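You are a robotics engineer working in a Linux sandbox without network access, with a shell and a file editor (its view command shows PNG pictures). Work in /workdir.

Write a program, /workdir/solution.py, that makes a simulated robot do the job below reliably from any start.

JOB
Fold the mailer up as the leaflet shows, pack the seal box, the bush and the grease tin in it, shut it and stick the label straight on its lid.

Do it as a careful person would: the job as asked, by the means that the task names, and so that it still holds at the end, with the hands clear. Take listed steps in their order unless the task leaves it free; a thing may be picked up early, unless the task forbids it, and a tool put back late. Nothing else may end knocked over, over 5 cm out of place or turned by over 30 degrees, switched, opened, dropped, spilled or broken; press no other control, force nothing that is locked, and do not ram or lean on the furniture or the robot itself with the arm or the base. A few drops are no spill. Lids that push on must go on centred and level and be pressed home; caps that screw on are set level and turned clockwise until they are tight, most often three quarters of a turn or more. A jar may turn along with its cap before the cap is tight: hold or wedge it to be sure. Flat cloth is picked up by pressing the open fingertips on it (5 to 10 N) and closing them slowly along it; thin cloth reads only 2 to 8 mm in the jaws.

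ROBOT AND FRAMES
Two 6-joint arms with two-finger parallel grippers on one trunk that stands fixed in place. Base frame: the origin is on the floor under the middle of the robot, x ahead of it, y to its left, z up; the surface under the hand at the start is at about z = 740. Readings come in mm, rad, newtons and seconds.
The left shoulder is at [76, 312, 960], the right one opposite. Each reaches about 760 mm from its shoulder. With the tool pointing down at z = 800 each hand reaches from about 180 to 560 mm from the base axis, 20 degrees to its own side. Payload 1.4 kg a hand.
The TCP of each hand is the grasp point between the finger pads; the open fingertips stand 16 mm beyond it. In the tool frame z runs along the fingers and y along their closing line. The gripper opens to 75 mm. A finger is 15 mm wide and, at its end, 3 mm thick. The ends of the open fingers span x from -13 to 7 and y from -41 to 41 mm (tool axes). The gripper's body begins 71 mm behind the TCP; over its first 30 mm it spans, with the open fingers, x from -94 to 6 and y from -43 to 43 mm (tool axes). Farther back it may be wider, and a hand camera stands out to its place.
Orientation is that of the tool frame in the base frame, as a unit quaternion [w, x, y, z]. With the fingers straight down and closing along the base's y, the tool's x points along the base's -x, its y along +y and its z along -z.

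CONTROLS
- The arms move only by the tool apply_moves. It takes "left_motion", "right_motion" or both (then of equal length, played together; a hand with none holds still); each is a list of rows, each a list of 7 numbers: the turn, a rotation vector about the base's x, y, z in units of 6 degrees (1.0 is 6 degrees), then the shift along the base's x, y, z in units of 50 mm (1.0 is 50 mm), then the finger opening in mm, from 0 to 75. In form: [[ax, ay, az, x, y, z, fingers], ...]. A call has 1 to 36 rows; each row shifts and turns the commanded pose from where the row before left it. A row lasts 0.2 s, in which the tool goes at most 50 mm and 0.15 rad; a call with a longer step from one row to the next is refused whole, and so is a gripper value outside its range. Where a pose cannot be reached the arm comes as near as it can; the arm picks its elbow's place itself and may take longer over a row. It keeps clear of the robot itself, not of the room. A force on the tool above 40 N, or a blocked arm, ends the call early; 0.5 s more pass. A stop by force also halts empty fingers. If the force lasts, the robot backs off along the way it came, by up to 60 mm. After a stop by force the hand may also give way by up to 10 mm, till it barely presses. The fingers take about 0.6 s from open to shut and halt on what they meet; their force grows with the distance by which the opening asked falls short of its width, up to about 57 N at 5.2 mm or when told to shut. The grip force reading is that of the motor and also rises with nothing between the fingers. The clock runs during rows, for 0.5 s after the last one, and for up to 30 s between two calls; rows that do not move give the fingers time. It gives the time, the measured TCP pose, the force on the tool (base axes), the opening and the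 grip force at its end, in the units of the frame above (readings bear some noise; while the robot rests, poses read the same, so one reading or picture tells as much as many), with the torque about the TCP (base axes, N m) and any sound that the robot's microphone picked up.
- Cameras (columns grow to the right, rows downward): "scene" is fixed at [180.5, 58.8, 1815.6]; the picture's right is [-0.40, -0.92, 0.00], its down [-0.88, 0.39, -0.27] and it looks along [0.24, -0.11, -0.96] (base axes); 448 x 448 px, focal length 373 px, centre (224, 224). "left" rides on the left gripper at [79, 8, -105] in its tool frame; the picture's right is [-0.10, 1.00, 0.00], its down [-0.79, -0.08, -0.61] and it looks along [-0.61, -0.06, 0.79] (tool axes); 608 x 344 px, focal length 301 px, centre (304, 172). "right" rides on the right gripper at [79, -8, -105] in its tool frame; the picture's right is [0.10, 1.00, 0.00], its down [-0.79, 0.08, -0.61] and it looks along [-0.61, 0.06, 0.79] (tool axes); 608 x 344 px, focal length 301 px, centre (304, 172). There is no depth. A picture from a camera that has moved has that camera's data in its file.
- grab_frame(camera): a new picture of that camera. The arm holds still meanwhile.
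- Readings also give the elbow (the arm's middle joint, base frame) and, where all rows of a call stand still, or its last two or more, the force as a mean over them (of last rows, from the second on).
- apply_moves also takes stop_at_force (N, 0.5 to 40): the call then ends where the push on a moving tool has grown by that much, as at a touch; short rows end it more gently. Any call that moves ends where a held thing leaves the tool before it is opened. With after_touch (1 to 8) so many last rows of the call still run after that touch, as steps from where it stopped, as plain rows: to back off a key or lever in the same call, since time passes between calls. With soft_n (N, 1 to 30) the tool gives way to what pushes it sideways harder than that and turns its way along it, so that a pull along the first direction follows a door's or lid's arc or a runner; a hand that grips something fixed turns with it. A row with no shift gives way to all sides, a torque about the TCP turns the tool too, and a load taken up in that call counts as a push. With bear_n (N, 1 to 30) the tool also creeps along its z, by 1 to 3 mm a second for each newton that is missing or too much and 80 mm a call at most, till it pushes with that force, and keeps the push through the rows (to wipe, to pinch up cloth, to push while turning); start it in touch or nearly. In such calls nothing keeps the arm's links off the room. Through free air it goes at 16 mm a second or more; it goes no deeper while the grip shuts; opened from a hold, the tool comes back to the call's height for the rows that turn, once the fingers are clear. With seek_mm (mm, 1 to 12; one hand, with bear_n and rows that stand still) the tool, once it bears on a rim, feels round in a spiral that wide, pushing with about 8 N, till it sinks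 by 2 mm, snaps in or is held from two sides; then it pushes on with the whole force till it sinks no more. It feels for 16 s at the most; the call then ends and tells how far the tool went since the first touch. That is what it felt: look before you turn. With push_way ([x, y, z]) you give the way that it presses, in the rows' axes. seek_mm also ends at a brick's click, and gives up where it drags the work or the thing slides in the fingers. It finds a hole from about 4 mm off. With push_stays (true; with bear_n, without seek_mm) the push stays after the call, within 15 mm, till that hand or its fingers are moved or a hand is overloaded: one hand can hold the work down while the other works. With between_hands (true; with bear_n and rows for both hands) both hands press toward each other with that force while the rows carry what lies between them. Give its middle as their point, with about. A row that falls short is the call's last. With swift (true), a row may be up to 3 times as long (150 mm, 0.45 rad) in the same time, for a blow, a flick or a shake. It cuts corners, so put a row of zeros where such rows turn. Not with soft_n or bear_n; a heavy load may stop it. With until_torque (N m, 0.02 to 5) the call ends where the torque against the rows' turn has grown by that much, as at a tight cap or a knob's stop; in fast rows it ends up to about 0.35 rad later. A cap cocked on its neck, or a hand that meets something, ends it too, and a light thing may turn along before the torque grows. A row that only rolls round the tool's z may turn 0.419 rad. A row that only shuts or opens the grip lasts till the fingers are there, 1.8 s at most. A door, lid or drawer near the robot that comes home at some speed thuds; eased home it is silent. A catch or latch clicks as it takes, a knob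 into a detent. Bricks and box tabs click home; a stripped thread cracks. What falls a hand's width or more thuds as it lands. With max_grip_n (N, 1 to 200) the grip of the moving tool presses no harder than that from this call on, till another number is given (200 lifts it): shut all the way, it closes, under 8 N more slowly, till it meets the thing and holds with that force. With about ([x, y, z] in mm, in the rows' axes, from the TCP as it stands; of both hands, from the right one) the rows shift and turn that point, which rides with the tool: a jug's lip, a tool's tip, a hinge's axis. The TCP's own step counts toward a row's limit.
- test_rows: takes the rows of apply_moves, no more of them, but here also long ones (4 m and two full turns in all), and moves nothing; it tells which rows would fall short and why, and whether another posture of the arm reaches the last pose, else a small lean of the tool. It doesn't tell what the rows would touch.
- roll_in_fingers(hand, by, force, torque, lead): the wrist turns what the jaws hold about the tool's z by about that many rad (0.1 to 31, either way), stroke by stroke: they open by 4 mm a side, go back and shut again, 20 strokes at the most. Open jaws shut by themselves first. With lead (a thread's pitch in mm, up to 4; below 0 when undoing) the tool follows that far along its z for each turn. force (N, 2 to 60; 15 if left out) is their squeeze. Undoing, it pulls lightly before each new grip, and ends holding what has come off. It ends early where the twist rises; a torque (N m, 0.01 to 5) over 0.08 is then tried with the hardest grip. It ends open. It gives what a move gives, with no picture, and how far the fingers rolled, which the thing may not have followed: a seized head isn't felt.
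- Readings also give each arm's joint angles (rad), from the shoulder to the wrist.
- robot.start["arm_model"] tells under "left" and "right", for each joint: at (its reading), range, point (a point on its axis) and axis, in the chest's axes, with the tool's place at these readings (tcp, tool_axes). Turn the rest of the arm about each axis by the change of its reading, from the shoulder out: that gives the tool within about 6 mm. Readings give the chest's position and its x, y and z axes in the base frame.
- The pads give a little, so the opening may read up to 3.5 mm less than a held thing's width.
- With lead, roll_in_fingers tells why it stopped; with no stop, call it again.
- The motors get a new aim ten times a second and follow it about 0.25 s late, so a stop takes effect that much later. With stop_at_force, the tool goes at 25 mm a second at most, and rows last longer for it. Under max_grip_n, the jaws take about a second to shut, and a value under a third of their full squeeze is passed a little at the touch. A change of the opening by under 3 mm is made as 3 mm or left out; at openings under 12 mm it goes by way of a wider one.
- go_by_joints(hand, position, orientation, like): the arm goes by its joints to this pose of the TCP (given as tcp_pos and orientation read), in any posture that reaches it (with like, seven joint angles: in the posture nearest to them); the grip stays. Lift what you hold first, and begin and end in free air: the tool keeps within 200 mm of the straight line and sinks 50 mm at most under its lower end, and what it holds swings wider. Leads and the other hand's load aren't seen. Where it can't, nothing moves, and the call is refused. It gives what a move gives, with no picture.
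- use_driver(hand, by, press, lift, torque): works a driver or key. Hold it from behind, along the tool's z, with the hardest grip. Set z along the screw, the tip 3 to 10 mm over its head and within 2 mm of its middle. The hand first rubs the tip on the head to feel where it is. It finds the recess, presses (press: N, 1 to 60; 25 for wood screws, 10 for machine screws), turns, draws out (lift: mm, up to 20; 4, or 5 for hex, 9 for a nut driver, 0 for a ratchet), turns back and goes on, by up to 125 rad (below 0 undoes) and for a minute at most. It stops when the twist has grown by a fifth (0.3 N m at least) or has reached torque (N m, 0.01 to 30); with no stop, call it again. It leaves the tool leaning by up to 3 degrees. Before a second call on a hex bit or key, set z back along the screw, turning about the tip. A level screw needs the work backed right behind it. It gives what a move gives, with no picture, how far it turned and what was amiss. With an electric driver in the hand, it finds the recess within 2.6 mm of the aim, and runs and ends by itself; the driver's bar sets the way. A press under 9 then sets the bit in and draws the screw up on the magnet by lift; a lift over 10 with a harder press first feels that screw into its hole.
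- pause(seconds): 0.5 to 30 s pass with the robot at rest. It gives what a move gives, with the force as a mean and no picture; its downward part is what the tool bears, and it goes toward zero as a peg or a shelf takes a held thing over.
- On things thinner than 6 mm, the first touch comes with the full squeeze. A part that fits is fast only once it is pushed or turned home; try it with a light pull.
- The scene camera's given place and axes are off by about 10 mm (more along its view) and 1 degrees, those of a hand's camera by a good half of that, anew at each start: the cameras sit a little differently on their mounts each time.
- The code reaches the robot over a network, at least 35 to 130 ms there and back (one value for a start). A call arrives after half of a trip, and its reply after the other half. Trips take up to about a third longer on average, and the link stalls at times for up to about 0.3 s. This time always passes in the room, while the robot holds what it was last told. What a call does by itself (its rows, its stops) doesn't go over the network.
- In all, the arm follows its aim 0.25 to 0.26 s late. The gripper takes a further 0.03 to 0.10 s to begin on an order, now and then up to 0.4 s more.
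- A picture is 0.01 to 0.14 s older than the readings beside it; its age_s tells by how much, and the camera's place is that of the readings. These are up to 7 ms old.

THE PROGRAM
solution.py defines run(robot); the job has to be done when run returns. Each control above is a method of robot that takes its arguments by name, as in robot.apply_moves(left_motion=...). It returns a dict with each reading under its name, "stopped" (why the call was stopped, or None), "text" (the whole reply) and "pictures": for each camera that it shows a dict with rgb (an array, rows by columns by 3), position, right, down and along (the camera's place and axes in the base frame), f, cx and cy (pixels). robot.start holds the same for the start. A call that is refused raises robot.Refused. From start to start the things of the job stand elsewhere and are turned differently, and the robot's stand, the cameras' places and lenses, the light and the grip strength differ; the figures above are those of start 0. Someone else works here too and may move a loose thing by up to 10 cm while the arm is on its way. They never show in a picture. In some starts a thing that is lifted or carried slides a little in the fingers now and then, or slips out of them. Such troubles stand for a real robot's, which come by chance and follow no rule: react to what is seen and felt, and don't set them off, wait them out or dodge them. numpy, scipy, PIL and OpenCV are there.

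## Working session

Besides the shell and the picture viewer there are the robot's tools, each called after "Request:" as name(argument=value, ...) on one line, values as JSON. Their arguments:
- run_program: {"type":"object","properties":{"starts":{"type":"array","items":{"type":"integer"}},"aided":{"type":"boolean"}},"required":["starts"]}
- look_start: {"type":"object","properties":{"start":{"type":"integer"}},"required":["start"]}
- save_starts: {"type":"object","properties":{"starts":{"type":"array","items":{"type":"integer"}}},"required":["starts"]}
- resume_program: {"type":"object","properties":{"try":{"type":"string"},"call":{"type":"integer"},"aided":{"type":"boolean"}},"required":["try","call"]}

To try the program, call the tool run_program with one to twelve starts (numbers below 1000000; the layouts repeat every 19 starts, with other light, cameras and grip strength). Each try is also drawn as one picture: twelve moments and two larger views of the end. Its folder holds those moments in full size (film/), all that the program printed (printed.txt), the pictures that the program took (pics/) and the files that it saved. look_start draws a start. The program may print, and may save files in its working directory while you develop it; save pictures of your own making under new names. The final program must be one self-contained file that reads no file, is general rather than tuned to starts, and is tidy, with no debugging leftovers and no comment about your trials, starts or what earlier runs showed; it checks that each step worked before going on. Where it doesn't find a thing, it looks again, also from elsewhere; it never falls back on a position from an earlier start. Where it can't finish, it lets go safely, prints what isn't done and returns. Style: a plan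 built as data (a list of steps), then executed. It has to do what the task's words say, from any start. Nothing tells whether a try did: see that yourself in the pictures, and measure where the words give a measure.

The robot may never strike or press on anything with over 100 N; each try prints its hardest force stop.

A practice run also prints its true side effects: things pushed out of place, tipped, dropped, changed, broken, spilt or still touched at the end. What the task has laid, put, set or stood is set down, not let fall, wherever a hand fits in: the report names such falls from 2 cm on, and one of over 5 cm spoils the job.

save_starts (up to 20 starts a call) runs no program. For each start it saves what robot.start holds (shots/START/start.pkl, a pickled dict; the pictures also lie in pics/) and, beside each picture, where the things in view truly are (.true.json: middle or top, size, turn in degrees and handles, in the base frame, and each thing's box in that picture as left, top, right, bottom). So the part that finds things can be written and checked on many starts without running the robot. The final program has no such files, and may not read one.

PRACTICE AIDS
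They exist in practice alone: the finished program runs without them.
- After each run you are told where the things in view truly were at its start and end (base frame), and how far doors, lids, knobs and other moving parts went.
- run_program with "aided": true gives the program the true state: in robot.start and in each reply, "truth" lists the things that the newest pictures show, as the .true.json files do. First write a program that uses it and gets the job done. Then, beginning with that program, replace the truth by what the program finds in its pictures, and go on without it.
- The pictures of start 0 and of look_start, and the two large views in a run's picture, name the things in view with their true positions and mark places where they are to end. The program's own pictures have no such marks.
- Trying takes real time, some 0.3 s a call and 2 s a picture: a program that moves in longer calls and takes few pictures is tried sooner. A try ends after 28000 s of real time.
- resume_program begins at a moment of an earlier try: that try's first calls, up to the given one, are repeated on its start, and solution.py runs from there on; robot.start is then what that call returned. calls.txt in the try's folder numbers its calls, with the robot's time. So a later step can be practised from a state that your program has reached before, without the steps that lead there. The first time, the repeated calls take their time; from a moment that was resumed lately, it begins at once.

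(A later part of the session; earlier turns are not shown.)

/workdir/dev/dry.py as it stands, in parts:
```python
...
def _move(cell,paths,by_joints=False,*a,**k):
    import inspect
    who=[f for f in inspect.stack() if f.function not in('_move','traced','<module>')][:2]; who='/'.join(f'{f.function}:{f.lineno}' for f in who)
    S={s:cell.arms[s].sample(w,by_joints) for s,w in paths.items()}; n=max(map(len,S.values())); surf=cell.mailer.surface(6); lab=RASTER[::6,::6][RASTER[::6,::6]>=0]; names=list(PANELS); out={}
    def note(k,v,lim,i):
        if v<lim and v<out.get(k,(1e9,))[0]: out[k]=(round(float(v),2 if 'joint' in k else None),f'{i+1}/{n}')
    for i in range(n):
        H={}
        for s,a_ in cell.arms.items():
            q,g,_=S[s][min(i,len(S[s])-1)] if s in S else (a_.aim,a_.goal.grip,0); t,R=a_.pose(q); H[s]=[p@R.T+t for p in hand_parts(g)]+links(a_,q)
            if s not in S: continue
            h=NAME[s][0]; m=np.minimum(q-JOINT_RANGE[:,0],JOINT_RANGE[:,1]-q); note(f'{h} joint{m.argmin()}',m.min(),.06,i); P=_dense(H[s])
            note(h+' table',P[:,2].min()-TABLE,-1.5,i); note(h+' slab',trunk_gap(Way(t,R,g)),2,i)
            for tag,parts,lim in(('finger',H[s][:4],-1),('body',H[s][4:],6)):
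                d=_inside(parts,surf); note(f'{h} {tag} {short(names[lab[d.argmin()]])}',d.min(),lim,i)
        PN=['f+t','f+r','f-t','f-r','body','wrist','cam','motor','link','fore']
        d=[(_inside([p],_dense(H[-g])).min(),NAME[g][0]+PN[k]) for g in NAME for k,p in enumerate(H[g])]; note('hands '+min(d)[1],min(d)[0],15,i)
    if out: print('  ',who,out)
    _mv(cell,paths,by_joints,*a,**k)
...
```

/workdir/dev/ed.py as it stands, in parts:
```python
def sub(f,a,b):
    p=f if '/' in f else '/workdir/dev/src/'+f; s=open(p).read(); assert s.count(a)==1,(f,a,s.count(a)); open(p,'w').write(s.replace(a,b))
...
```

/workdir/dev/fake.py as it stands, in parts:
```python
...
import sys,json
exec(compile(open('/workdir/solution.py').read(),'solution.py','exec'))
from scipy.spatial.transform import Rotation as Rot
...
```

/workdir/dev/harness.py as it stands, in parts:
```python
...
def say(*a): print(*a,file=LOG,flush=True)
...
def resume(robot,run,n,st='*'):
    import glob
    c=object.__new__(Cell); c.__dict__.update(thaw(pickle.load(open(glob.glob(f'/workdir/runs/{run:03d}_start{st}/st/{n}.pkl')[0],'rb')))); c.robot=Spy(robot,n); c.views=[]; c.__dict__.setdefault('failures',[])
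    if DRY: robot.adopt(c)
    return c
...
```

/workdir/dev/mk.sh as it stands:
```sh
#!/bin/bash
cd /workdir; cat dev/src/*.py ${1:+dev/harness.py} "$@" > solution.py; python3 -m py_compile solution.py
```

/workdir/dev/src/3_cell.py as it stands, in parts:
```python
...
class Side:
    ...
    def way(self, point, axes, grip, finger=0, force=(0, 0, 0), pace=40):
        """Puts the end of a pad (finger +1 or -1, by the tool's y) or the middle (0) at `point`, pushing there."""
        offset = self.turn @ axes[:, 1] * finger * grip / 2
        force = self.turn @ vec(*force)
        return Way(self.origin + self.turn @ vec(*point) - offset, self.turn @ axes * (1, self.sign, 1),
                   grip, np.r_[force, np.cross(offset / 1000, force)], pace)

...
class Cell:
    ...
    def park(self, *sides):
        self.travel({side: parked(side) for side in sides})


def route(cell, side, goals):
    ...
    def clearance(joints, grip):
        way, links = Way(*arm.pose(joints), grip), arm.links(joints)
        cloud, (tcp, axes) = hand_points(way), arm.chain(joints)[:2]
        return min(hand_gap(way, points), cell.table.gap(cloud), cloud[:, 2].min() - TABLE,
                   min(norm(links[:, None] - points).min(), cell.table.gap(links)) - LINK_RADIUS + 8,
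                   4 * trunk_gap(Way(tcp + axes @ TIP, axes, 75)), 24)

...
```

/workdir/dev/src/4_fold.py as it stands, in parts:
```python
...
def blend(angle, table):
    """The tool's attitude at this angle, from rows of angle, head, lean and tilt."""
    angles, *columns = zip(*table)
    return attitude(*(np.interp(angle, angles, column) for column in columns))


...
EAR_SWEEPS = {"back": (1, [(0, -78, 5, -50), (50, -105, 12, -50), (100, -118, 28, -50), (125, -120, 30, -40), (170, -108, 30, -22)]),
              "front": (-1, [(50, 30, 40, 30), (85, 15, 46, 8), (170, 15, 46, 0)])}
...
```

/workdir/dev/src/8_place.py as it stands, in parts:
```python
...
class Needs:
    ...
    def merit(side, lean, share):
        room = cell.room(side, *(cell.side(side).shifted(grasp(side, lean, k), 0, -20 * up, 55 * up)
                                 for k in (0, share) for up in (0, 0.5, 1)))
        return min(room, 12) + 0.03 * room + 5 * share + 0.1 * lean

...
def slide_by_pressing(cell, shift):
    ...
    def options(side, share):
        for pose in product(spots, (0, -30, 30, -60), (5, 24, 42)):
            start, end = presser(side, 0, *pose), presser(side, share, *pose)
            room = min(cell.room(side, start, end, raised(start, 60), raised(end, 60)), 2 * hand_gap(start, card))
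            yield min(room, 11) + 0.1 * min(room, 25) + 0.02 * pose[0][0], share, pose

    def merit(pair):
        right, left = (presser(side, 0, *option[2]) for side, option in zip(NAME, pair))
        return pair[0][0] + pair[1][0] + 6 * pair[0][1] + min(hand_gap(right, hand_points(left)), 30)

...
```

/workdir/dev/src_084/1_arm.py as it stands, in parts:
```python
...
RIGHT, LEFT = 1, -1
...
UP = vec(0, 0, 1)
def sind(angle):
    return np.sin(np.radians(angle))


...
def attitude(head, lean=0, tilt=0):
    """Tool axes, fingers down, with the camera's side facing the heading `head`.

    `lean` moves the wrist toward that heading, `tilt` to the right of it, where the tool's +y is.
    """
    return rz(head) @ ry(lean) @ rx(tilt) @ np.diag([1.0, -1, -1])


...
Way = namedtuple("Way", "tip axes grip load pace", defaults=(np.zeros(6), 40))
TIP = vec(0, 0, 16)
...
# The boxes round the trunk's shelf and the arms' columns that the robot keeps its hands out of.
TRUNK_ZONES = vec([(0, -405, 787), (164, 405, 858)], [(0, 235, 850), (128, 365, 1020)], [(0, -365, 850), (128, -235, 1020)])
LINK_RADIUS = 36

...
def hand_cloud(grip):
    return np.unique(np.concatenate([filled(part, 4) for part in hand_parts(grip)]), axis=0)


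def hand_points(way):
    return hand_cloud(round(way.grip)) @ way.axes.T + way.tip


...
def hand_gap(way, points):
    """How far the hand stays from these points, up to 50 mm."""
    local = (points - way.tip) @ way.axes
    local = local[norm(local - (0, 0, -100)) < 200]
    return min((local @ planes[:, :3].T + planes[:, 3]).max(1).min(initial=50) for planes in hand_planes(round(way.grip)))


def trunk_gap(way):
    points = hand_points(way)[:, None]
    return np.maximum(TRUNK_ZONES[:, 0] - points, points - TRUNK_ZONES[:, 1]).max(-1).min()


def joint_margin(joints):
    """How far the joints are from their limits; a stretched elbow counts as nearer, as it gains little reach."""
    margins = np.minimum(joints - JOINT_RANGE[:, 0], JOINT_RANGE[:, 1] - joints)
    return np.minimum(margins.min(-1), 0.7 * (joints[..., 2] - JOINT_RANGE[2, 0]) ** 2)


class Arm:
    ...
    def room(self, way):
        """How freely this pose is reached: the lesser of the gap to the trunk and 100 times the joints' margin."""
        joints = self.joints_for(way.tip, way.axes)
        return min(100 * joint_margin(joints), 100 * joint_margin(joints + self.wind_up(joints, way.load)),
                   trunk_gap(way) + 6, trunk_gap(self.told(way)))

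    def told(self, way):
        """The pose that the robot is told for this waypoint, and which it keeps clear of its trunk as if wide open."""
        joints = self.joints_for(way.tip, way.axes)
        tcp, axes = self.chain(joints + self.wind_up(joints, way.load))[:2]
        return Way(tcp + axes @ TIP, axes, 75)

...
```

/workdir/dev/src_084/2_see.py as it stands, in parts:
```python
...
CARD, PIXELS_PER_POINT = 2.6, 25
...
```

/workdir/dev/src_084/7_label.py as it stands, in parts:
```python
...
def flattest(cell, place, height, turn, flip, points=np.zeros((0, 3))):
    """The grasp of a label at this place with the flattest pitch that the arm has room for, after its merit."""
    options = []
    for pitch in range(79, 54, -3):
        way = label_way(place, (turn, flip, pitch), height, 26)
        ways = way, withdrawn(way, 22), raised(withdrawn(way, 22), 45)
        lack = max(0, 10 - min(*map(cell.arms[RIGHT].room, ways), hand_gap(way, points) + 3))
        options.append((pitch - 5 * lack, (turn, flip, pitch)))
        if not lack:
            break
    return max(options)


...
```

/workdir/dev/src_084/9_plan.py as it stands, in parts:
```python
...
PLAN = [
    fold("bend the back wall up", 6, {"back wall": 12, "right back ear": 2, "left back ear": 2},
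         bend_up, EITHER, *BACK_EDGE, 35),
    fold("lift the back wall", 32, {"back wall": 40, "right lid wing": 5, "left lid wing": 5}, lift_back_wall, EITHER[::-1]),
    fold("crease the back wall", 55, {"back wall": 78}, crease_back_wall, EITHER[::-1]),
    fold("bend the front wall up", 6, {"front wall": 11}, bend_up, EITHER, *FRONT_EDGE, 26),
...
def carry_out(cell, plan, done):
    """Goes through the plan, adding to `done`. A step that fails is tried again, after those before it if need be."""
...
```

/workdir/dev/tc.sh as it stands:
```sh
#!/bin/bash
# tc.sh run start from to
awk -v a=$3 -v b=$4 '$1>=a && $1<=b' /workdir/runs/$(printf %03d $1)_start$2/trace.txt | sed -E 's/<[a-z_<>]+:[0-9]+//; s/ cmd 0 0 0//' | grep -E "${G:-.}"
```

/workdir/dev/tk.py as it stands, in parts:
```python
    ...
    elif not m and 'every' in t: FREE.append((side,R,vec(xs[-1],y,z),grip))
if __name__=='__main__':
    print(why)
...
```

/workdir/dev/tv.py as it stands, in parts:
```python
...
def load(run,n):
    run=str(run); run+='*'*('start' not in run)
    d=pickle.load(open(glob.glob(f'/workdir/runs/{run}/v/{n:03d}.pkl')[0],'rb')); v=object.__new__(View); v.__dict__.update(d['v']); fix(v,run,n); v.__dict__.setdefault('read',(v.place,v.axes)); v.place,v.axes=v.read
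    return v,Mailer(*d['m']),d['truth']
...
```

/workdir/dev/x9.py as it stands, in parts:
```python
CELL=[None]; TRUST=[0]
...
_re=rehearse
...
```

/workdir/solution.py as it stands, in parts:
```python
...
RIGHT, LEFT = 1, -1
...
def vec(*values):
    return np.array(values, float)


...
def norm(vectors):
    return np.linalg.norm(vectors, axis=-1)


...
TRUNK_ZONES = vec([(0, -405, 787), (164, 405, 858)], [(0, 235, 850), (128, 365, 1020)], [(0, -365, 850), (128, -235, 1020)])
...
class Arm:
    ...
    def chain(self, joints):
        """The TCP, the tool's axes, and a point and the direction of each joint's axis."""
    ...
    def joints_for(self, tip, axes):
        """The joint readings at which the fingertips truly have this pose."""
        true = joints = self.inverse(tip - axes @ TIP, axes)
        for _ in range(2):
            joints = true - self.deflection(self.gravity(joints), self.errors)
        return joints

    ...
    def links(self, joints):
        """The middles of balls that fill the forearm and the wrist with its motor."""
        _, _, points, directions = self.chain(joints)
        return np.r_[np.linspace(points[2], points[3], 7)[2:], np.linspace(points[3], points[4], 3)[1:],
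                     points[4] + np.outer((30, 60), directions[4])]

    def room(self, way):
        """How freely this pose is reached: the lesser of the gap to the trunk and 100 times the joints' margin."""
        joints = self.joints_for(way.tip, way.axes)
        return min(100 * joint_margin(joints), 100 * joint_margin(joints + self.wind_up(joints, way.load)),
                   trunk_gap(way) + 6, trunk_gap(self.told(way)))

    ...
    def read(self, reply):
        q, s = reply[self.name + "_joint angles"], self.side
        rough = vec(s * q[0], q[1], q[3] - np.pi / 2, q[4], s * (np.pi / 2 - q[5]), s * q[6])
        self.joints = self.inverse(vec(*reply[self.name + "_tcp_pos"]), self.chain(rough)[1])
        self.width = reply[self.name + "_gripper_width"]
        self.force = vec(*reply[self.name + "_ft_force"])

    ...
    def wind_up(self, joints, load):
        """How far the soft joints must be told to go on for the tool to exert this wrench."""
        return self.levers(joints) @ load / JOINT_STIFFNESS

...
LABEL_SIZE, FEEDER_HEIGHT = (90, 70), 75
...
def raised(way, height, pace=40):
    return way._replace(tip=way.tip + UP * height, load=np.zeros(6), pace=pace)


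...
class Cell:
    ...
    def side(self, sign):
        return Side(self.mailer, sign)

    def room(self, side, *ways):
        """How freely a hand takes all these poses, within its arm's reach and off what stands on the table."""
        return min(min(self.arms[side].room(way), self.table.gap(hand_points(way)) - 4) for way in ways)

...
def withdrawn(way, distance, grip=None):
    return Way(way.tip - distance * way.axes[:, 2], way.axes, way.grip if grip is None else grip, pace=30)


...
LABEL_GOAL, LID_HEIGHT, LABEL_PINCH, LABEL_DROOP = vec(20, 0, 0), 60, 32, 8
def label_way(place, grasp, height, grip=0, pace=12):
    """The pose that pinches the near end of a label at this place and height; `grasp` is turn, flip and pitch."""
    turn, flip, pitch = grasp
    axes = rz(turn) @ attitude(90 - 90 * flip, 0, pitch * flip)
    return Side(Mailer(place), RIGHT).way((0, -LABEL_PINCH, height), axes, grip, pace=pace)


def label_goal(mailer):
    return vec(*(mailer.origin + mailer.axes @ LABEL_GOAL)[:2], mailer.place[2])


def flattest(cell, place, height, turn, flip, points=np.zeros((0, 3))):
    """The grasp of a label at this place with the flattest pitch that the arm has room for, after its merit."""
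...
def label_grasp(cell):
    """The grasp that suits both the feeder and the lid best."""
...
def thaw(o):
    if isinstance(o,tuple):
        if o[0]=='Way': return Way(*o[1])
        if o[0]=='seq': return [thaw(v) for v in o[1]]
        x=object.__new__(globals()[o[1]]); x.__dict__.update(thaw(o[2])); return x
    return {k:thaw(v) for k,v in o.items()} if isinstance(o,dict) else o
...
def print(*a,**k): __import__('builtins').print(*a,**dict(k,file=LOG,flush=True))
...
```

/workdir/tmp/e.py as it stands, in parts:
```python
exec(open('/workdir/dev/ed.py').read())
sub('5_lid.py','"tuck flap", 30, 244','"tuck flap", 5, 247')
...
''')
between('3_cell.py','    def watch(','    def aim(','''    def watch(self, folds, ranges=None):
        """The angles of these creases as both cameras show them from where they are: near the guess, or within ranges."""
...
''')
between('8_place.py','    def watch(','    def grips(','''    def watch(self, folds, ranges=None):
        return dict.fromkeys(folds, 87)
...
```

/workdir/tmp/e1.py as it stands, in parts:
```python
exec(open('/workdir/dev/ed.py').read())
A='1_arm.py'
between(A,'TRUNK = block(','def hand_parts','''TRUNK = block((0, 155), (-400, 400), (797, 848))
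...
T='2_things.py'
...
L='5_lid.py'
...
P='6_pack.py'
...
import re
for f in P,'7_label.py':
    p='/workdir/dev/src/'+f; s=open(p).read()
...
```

View /workdir/runs/084_start4/film.png

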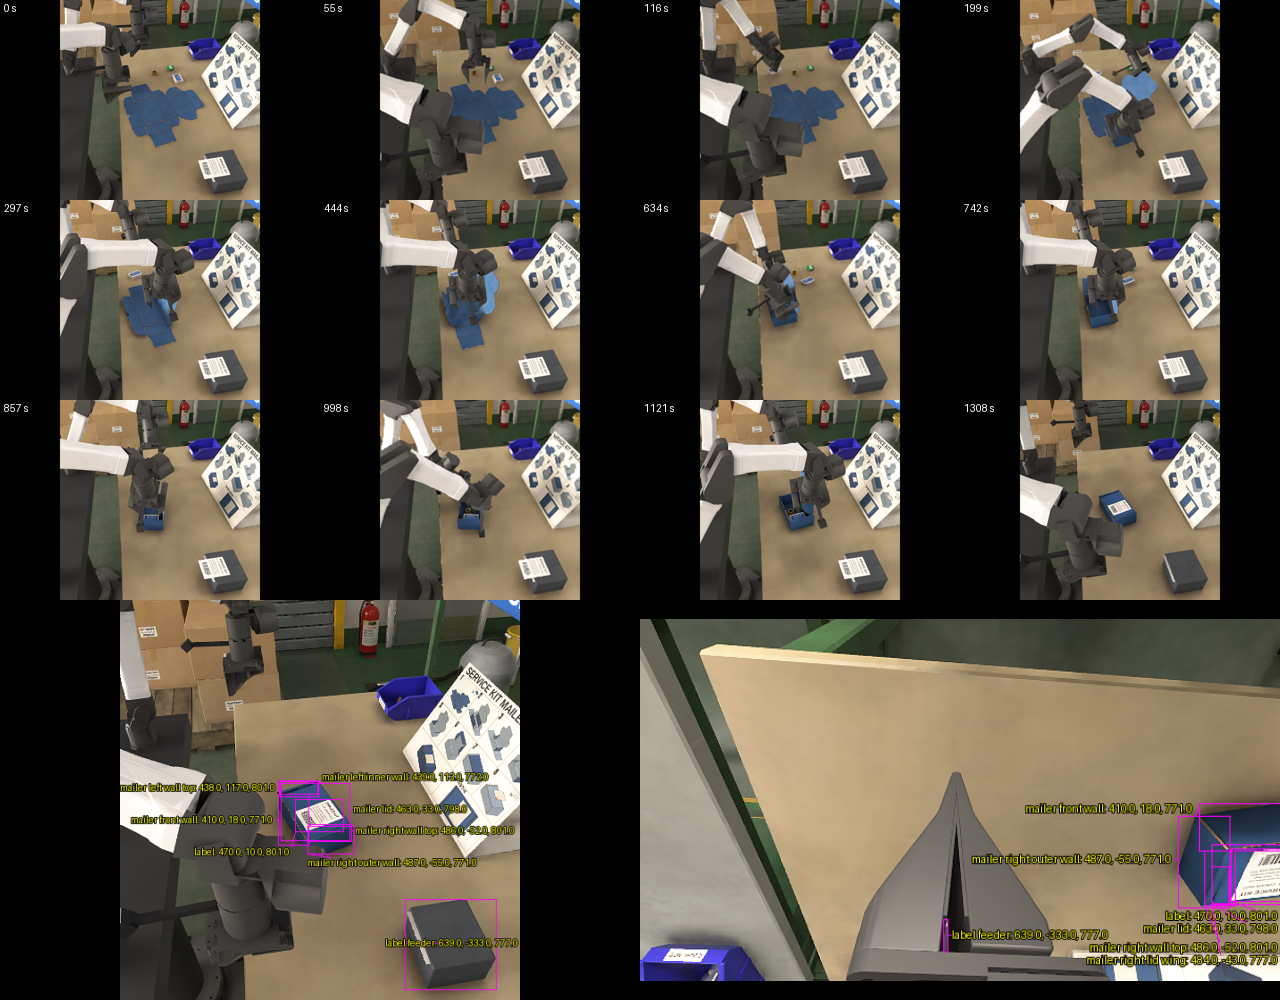

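```bash
cd /workdir; cat > tmp/p1.py <<'E'
import sys; sys.argv=['x']
exec(open('/workdir/solution.py').read())
from builtins import print
np.set_printoptions(suppress=True,precision=2,linewidth=200)
def st(r,n):
    c=object.__new__(Cell); c.__dict__.update(thaw(pickle.load(open(f'/workdir/runs/{r}/st/{n}.pkl','rb')))); return c
def tg(p): return np.maximum(TRUNK_ZONES[:, 0] - p[:,None], p[:,None] - TRUNK_ZONES[:, 1]).clip(0)
def rep(tag,arm,w):
    q=arm.joints_for(w.tip,w.axes); q=q+arm.wind_up(q,w.load); _,_,P,D=arm.chain(q); L=arm.links(q)
    print(tag,'q',q,'room',round(arm.room(w)),'\n  elbow',P[2].round(),'w1',P[3].round(),'w2',P[4].round(),'D4',D[4],'\n  link gaps',norm(tg(L)).min(1).round(), norm(tg(L)).argmin(1))
if __name__=='__main__':
  c=st('084_start4',640); g=label_grasp(c); print(g, c.label)
  m,g=flattest(c,label_goal(c.mailer),LID_HEIGHT,*g[:2]); print(m,g)
  a=c.arms[RIGHT]; w=label_way(label_goal(c.mailer),g,65); rep('lay',a,w); w2=withdrawn(raised(w,8),22); rep('clear',a,w2); rep('up',a,raised(w2,45))
  f=c.side(RIGHT); rep('at657',a,w._replace(tip=f.origin+f.turn@vec(22,-42,76)))
  c=st('084_start6',851); g=label_grasp(c); print(g,c.label); a=c.arms[RIGHT]; p=label_way(c.label,g,FEEDER_HEIGHT,26)
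  for k in (24,11,0): rep(f'pinch-{k}',a,withdrawn(p,k))
E
python3 tmp/p1.py; grep -n "label" runs/084_start6/printed.txt | head -3
```

```text
(np.float64(-7.5), 1, 76) [ 616. -316.  -85.]
79 (np.float64(-7.5), 1, 79)
lay q [ 1.02  1.    0.55 -1.2  -0.88 -1.32] room 33 
  elbow [ 186.  -94. 1104.] w1 [221. -38. 860.] w2 [257.  22. 835.] D4 [0.18 0.29 0.94] 
  link gaps [168. 130.  95.  67.  57.  75.  93.  99. 109.] [0 0 0 0 0 0 0 0 0]
clear q [ 1.07  0.93  0.63 -1.2  -0.92 -1.3 ] room 28 
  elbow [ 172.  -97. 1118.] w1 [202. -42. 873.] w2 [236.  18. 847.] D4 [0.17 0.31 0.94] 
  link gaps [166. 140. 101.  65.  41.  55.  72.  79.  94.] [2 0 0 0 0 0 0 0 0]
up q [ 1.07  0.75  0.67 -1.07 -0.92 -1.3 ] room 28 
  elbow [ 157. -124. 1152.] w1 [203. -42. 918.] w2 [236.  19. 892.] D4 [0.17 0.31 0.94] 
  link gaps [155. 161. 140. 104.  72.  73.  80.  99. 122.] [2 2 0 0 0 0 0 0 0]
at657 q [ 1.04  0.94  0.61 -1.2  -0.89 -1.32] room 34 
  elbow [ 179.  -99. 1115.] w1 [213. -43. 871.] w2 [248.  17. 846.] D4 [0.17 0.29 0.94] 
  link gaps [167. 139. 102.  69.  50.  66.  84.  91. 104.] [2 0 0 0 0 0 0 0 0]
(np.float64(22.5), -1, 73) [ 356. -356.  -55.]
pinch-24 q [-0.95  0.91  0.23  1.3   1.12 -0.92] room 23 
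  elbow [ 193. -487. 1121.] w1 [ 284. -614.  923.] w2 [ 251. -568.  876.] D4 [ 0.37 -0.52 -0.77] 
  link gaps [193. 216. 230. 236. 250. 217. 185. 204. 223.] [2 2 0 0 0 0 0 0 0]
pinch-11 q [-0.92  0.9   0.26  1.23  1.14 -0.86] room 16 
  elbow [ 198. -480. 1124.] w1 [ 291. -601.  922.] w2 [ 258. -558.  872.] D4 [ 0.41 -0.54 -0.73] 
  link gaps [189. 210. 225. 230. 242. 210. 180. 199. 220.] [2 2 0 0 0 0 0 0 0]
pinch-0 q [-0.89  0.89  0.29  1.16  1.17 -0.81] room 11 
  elbow [ 203. -474. 1126.] w1 [ 296. -589.  922.] w2 [ 263. -549.  869.] D4 [ 0.45 -0.56 -0.7 ] 
  link gaps [185. 206. 221. 224. 235. 204. 175. 196. 218.] [2 2 0 0 0 0 0 0 0]
```

```bash
cd /workdir; cat > tmp/p2.py <<'E'
__name__='x'; exec(open('/workdir/tmp/p1.py').read())
c=st('084_start6',851); g=label_grasp(c); a=c.arms[RIGHT]; p=label_way(c.label,g,FEEDER_HEIGHT,26); f=c.side(RIGHT)
p=p._replace(tip=f.origin+f.turn@vec(373,-277,77))
w=a.told(p); P=hand_points(w); d=norm(tg(P)).min(1); i=d.argsort()[:4]; print(P[i],d[i],hand_cloud(75)[i]); rep('at858',a,p)
c=st('084_start9',269); a=c.arms[LEFT]; f=c.side(LEFT); w=f.way((30,0,CARD+7*sind(38)),attitude(0,38),44,force=-20*UP); rep('9 hold',a,w); L=a.links(a.joints_for(w.tip,w.axes))
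fr=c.side(RIGHT); b=c.arms[RIGHT]
for ang,pt in ((22,(122,51,23)),(44,(118,42,27)),(70,(105,35,27))):
    v=fr.way(pt,blend(ang,EAR_SWEEPS['back'][1]),0); rep('9 push',b,v); print('  arm-arm',norm(L[:,None]-b.links(b.joints_for(v.tip,v.axes))).min(), norm(L[:,None]-hand_points(v)).min())
c=st('084_start13',163); a=c.arms[LEFT]; f=c.side(LEFT); print(c.mailer.place)
for h in (0,-30,30,-60):
  for l in (5,24,42):
    w=f.way((140,-15,3),attitude(h,l),40,force=-8*UP)
    if a.room(w)>6: rep(f'13 {h} {l}',a,w)
E
python3 tmp/p2.py
```

```text
[[ 170.07 -423.4   863.48]
 [ 168.36 -425.82  853.4 ]
 [ 166.65 -428.24  843.33]
 [ 171.78 -420.98  873.55]] [20.13 21.27 23.39 23.62] [[ 104.    10.5 -118. ]
 [ 104.     0.  -118. ]
 [ 104.   -10.5 -118. ]
 [ 104.    21.  -118. ]]
at858 q [-0.92  0.91  0.25  1.24  1.14 -0.88] room 16 
  elbow [ 198. -482. 1122.] w1 [ 289. -604.  920.] w2 [ 256. -560.  871.] D4 [ 0.41 -0.54 -0.74] 
  link gaps [190. 212. 225. 231. 243. 211. 181. 200. 221.] [2 2 0 0 0 0 0 0 0]
9 hold q [-0.06  0.89  0.21  0.68 -0.55  1.66] room 40 
  elbow [ 285.  285. 1125.] w1 [449. 275. 933.] w2 [433. 276. 861.] D4 [ 0.98 -0.06 -0.21] 
  link gaps [216. 239. 266. 279. 295. 280. 269. 298. 328.] [1 1 1 0 0 0 0 0 0]
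9 push q [ 0.44  0.96  0.01 -0.08  0.65  0.78] room 89 
  elbow [ 274. -200. 1111.] w1 [ 445. -120.  944.] w2 [ 487. -101.  886.] D4 [0.7  0.33 0.63] 
  link gaps [215. 243. 265. 277. 294. 307. 324. 348. 371.] [2 2 0 0 0 0 0 0 0]
  arm-arm 351.820285707321 277.08640650911855
9 push q [ 0.5   0.85  0.26 -0.38  0.44  0.99] room 107 
  elbow [ 252. -196. 1135.] w1 [ 395. -119.  942.] w2 [443. -93. 892.] D4 [0.59 0.32 0.74] 
  link gaps [190. 211. 235. 237. 245. 261. 281. 302. 324.] [2 2 0 0 0 0 0 0 0]
  arm-arm 346.62477416593424 266.1674830037282
9 push q [ 0.6   0.8   0.4  -0.57  0.19  1.08] room 97 
  elbow [ 233. -182. 1144.] w1 [ 353. -100.  937.] w2 [403. -67. 894.] D4 [0.49 0.33 0.81] 
  link gaps [175. 191. 210. 204. 205. 222. 242. 260. 281.] [2 2 0 0 0 0 0 0 0]
  arm-arm 322.2995985731008 247.28843016931748
[337.61 202.98 -76.11]
13 0 5 q [ 0.01  0.32  0.95  0.3  -0.13  1.34] room 53 
  elbow [ 163.  301. 1211.] w1 [292. 302. 994.] w2 [292. 302. 920.] D4 [ 1.    0.01 -0.  ] 
  link gaps [142. 129. 130. 143. 164. 162. 142. 170. 198.] [1 1 1 1 1 0 0 0 0]
13 0 24 q [ 0.27  0.32  0.96  0.34 -0.42  1.61] room 45 
  elbow [ 159.  328. 1211.] w1 [282. 363. 993.] w2 [279. 362. 919.] D4 [ 0.96  0.27 -0.04] 
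  link gaps [138. 124. 122. 134. 154. 152. 130. 156. 182.] [1 1 1 1 1 0 0 0 0]
13 0 42 q [ 0.51  0.47  0.86  0.48 -0.67  1.92] room 14 
  elbow [ 182.  368. 1195.] w1 [285. 425. 972.] w2 [270. 416. 900.] D4 [ 0.85  0.47 -0.24] 
  link gaps [136. 127. 132. 149. 167. 138. 114. 138. 164.] [1 1 1 1 0 0 0 0 0]
13 -30 5 q [ 0.04  0.35  0.91  0.27 -0.11  0.84] room 26 
  elbow [ 170.  304. 1208.] w1 [302. 309. 994.] w2 [306. 309. 920.] D4 [1.   0.04 0.05] 
  link gaps [145. 135. 138. 153. 174. 171. 155. 183. 212.] [1 1 1 1 1 0 0 0 0]
13 -30 24 q [ 0.26  0.23  1.11  0.07 -0.38  1.02] room 6 
  elbow [ 138.  321. 1217.] w1 [249. 350. 992.] w2 [261. 353. 919.] D4 [0.95 0.25 0.16] 
  link gaps [131. 107.  97. 103. 121. 127. 115. 142. 170.] [1 1 1 1 1 1 0 0 0]
13 30 5 q [ 0.01  0.29  1.    0.34 -0.13  1.86] room 19 
  elbow [ 155.  301. 1213.] w1 [281. 303. 994.] w2 [277. 303. 920.] D4 [ 1.    0.01 -0.06] 
  link gaps [139. 123. 121. 132. 153. 151. 129. 155. 182.] [1 1 1 1 1 1 0 0 0]
13 -60 5 q [ 0.08  0.37  0.88  0.25 -0.07  0.36] room 6 
  elbow [ 174.  309. 1207.] w1 [309. 321. 993.] w2 [314. 321. 920.] D4 [0.99 0.08 0.07] 
  link gaps [147. 139. 143. 158. 181. 177. 162. 191. 220.] [1 1 1 1 1 0 0 0 0]
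```

```bash
cd /workdir; grep -n "trunk_gap\|\.told(" dev/src/*.py dev/*.py | cut -c1-170; python3 - <<'E'
exec(open('/workdir/dev/ed.py').read())
sub('1_arm.py','''def trunk_gap(way):
    points = hand_points(way)[:, None]
    return np.maximum(TRUNK_ZONES[:, 0] - points, points - TRUNK_ZONES[:, 1]).max(-1).min()
''','''def trunk_gap(points):
    return np.maximum(TRUNK_ZONES[:, 0] - points[:, None], points[:, None] - TRUNK_ZONES[:, 1]).max(-1).min()
''')
sub('1_arm.py','[(0, -405, 787), (164, 405, 858)]','[(0, -440, 787), (164, 440, 858)]')
sub('1_arm.py','LINK_RADIUS = 36','LINK_RADIUS, LINK_OFF_TRUNK = 36, 52')
sub('1_arm.py','''        joints = self.joints_for(way.tip, way.axes)
        return min(100 * joint_margin(joints), 100 * joint_margin(joints + self.wind_up(joints, way.load)),
                   trunk_gap(way) + 6, trunk_gap(self.told(way)))
''','''        joints = self.joints_for(way.tip, way.axes)
        return min(100 * joint_margin(joints), 100 * joint_margin(joints + self.wind_up(joints, way.load)),
                   trunk_gap(hand_points(way)) + 6, trunk_gap(hand_points(self.told(way))),
                   trunk_gap(self.links(joints)) - LINK_OFF_TRUNK)

    def link_gap(self, way, points):
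        """How far the forearm and the wrist stay from these points, up to 50 mm."""
        return (norm(self.links(self.joints_for(way.tip, way.axes))[:, None] - points) - LINK_RADIUS).min(initial=50)
''')
sub('3_cell.py','''                   4 * trunk_gap(Way(tcp + axes @ TIP, axes, 75)), 24)''','''                   4 * trunk_gap(hand_points(Way(tcp + axes @ TIP, axes, 75))), 2 * (trunk_gap(links) - LINK_OFF_TRUNK), 24)''')
sub('8_place.py','''            room = min(cell.room(side, start, end, raised(start, 60), raised(end, 60)), 2 * hand_gap(start, card))
''','''            room = min(cell.room(side, start, end, raised(start, 60), raised(end, 60)), 2 * hand_gap(start, card),
                       8 + 0.5 * cell.arms[side].link_gap(start, card))
''')
sub('7_label.py','''    """The grasp of a label at this place with the flattest pitch that the arm has room for, after its merit."""''','''    """The flattest grasp of a label at this place that the arm has room for, the more after failures, after its merit."""''')
sub('7_label.py','lack = max(0, 10 - min(','lack = max(0, 10 + 3 * len(cell.failures) - min(')
E
sed -i 's/trunk_gap(Way(t,R,g))/trunk_gap(hand_points(Way(t,R,g)))/' dev/dry.py; cat dev/x10.py | head -20; grep -n -A12 '^def resume' dev/harness.py | cut -c1-260
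```

```text
dev/src/1_arm.py:160:def trunk_gap(way):
dev/src/1_arm.py:244:                   trunk_gap(way) + 6, trunk_gap(self.told(way)))
dev/src/3_cell.py:224:                   4 * trunk_gap(Way(tcp + axes @ TIP, axes, 75)), 24)
dev/src/8_place.py:65:        told = np.concatenate([hand_points(cell.arms[side].told(way))
dev/dry.py:30:            note(h+' table',P[:,2].min()-TABLE,-1.5,i); note(h+' slab',trunk_gap(Way(t,R,g)),2,i)
@guard
def run(robot):
    c=resume(robot,84,659,18); c.home()
    watch(c,['lid','tuck flap','right lid wing','left lid wing'],(RIGHT,LEFT,0))
    shut_lid(c,LEFT); Cell.move=traced2
42:def resume(robot,run,n,st='*'):
43-    import glob
44-    c=object.__new__(Cell); c.__dict__.update(thaw(pickle.load(open(glob.glob(f'/workdir/runs/{run:03d}_start{st}/st/{n}.pkl')[0],'rb')))); c.robot=Spy(robot,n); c.views=[]; c.__dict__.setdefault('failures',[])
45-    if DRY: robot.adopt(c)
46-    return c
47-def now(cell,*names):
48-    T=cell.robot.fresh; return {short(k[7:]):round(t['now']) for k,t in T.items() if 'now' in t and (k[7:] in names if names else abs(t['now'])>1.5)}
49-def show(cell,side,tag=''):
50-    a=cell.arms[side]; M=cell.mailer.axes.T; t,R=a.pose()
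51-    say('  ',cell.robot.n,tag,a.name[0],'at',(M@(a.goal.tip-cell.mailer.origin)).round().astype(int),'err',M@(t-a.goal.tip),'F',M@a.force,'cmd',M@a.goal.load[:3],'w',round(a.width),now(cell))
52-def compare(cell):
53-    m=cell.robot.truth.get('mailer')
54-    if m: say('  ',cell.robot.n,'pose',cell.mailer.place,'-truth',cell.mailer.place-(*m['centre'][:2],m['yaw']),{short(k):(round(a),round(cell.robot.recent().get('mailer '+k,{}).get('now',-99))) for k,a in cell.mailer.folds.items() if abs(a)>3 or abs(cell.r
```

```bash
cd /workdir; cat >> dev/harness.py <<'E'
def go_on(robot,run,n,st,title,upto=None):
    c=resume(robot,run,n,st); CELL[0]=c; T=[s.title for s in PLAN]; k=T.index(title); plan=PLAN[:T.index(upto)+1] if upto else PLAN
    _re(c,PLAN); c.parts={a:b for a,b in c.parts.items()}
    try: carry_out(c,plan,PLAN[:k])
    except Trouble as t: say('STOP',t)
    c.park(RIGHT,LEFT)
E
cat > dev/x10.py <<'E'
@guard
def run(robot): go_on(robot,84,728,2,'shut the lid')
E
dev/mk.sh dev/x9.py dev/x10.py
```

```text
(no output)
```

Request:
resume_program(try="runs/084_start2", call=728, aided=true)

```text
start 2: the program ran to its end; ended at 1783 s after 196 calls; force stops 0; side effects: none; picture: runs/093_start2/film.png
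truly, at the start (base frame, mm): mailer middle [431.0, 134.0, 741.0], turned -86.0 degrees; seal box middle [308.0, 402.0, 748.0], turned -155.0 degrees; mailer inside top [435.0, 135.0, 743.0], turned -86.0 degrees; bush middle [572.0, 328.0, 749.0], turned 164.0 degrees; grease tin middle [525.0, 404.0, 749.0], turned -95.0 degrees; label middle [466.0, -234.0, 815.0], turned -88.0 degrees; mailer left front ear middle [341.0, 239.0, 741.0], turned to -0.0 degrees (shut 90.0, open 0.0); mailer right front ear middle [357.0, 18.0, 741.0], turned to -0.0 degrees (shut 90.0, open 0.0); mailer left inner wall middle [417.0, 320.0, 741.0], turned to 0.0 degrees (shut 90.0, open 0.0); mailer left wall top middle [420.0, 287.0, 741.0], turned to 0.0 degrees (shut 90.0, open 0.0); mailer left outer wall middle [422.0, 255.0, 741.0], turned to -0.0 degrees (shut 90.0, open 0.0); mailer front wall middle [348.0, 128.0, 741.0], turned to 0.0 degrees (shut 90.0, open 0.0); mailer right outer wall middle [440.0, 14.0, 741.0], turned to -0.0 degrees (shut 90.0, open 0.0); mailer right wall top middle [442.0, -19.0, 741.0], turned to 0.0 degrees (shut 90.0, open 0.0); mailer right inner wall middle [445.0, -51.0, 741.0], turned to 0.0 degrees (shut 90.0, open 0.0); mailer left back ear middle [505.0, 251.0, 741.0], turned to 0.0 degrees (shut 90.0, open 0.0)
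truly, at the end (base frame, mm): label middle [440.0, 76.0, 802.0], turned -77.0 degrees; mailer left outer wall middle [414.0, 193.0, 771.0], turned to 89.5 degrees (shut 90.0, open 0.0); label feeder middle [503.0, -233.0, 777.0], turned -88.0 degrees; mailer lid middle [435.0, 105.0, 800.0], turned to 89.6 degrees (shut 90.0, open 0.0); mailer tuck flap middle [384.0, 93.0, 773.0], turned to 90.0 degrees (shut 90.0, open 0.0); mailer front wall middle [381.0, 93.0, 771.0], turned to 89.4 degrees (shut 90.0, open 0.0); mailer back wall middle [486.0, 116.0, 771.0], turned to 91.0 degrees (shut 90.0, open 0.0); mailer right wall top middle [453.0, 19.0, 801.0], turned to 82.4 degrees (shut 90.0, open 0.0); mailer right lid wing middle [452.0, 27.0, 778.0], turned to 90.7 degrees (shut 90.0, open 0.0); mailer right inner wall middle [452.0, 23.0, 772.0], turned to 96.8 degrees (shut 90.0, open 0.0); mailer right outer wall middle [454.0, 16.0, 771.0], turned to 89.6 degrees (shut 90.0, open 0.0)
truly, parts that move: mailer left front ear turns from 90 (shut) to 0 (open) degrees: -0 at the start, -0 to 162.4 on the way, 89.5 at the end; mailer right front ear turns from 90 (shut) to 0 (open) degrees: -0 at the start, -0 to 162.1 on the way, 89.5 at the end; mailer left inner wall turns from 90 (shut) to 0 (open) degrees: 0 at the start, 0 to 108.5 on the way, 85.7 at the end; mailer left wall top turns from 90 (shut) to 0 (open) degrees: 0 at the start, -0.1 to 98 on the way, 93.6 at the end; mailer left outer wall turns from 90 (shut) to 0 (open) degrees: -0 at the start, -0.2 to 90.6 on the way, 89.5 at the end; mailer front wall turns from 90 (shut) to 0 (open) degrees: 0 at the start, 0 to 123.2 on the way, 89.4 at the end; mailer right outer wall turns from 90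 (shut) to 0 (open) degrees: -0 at the start, -0 to 90.5 on the way, 89.6 at the end; mailer right wall top turns from 90 (shut) to 0 (open) degrees: 0 at the start, -0.7 to 98 on the way, 82.4 at the end
```

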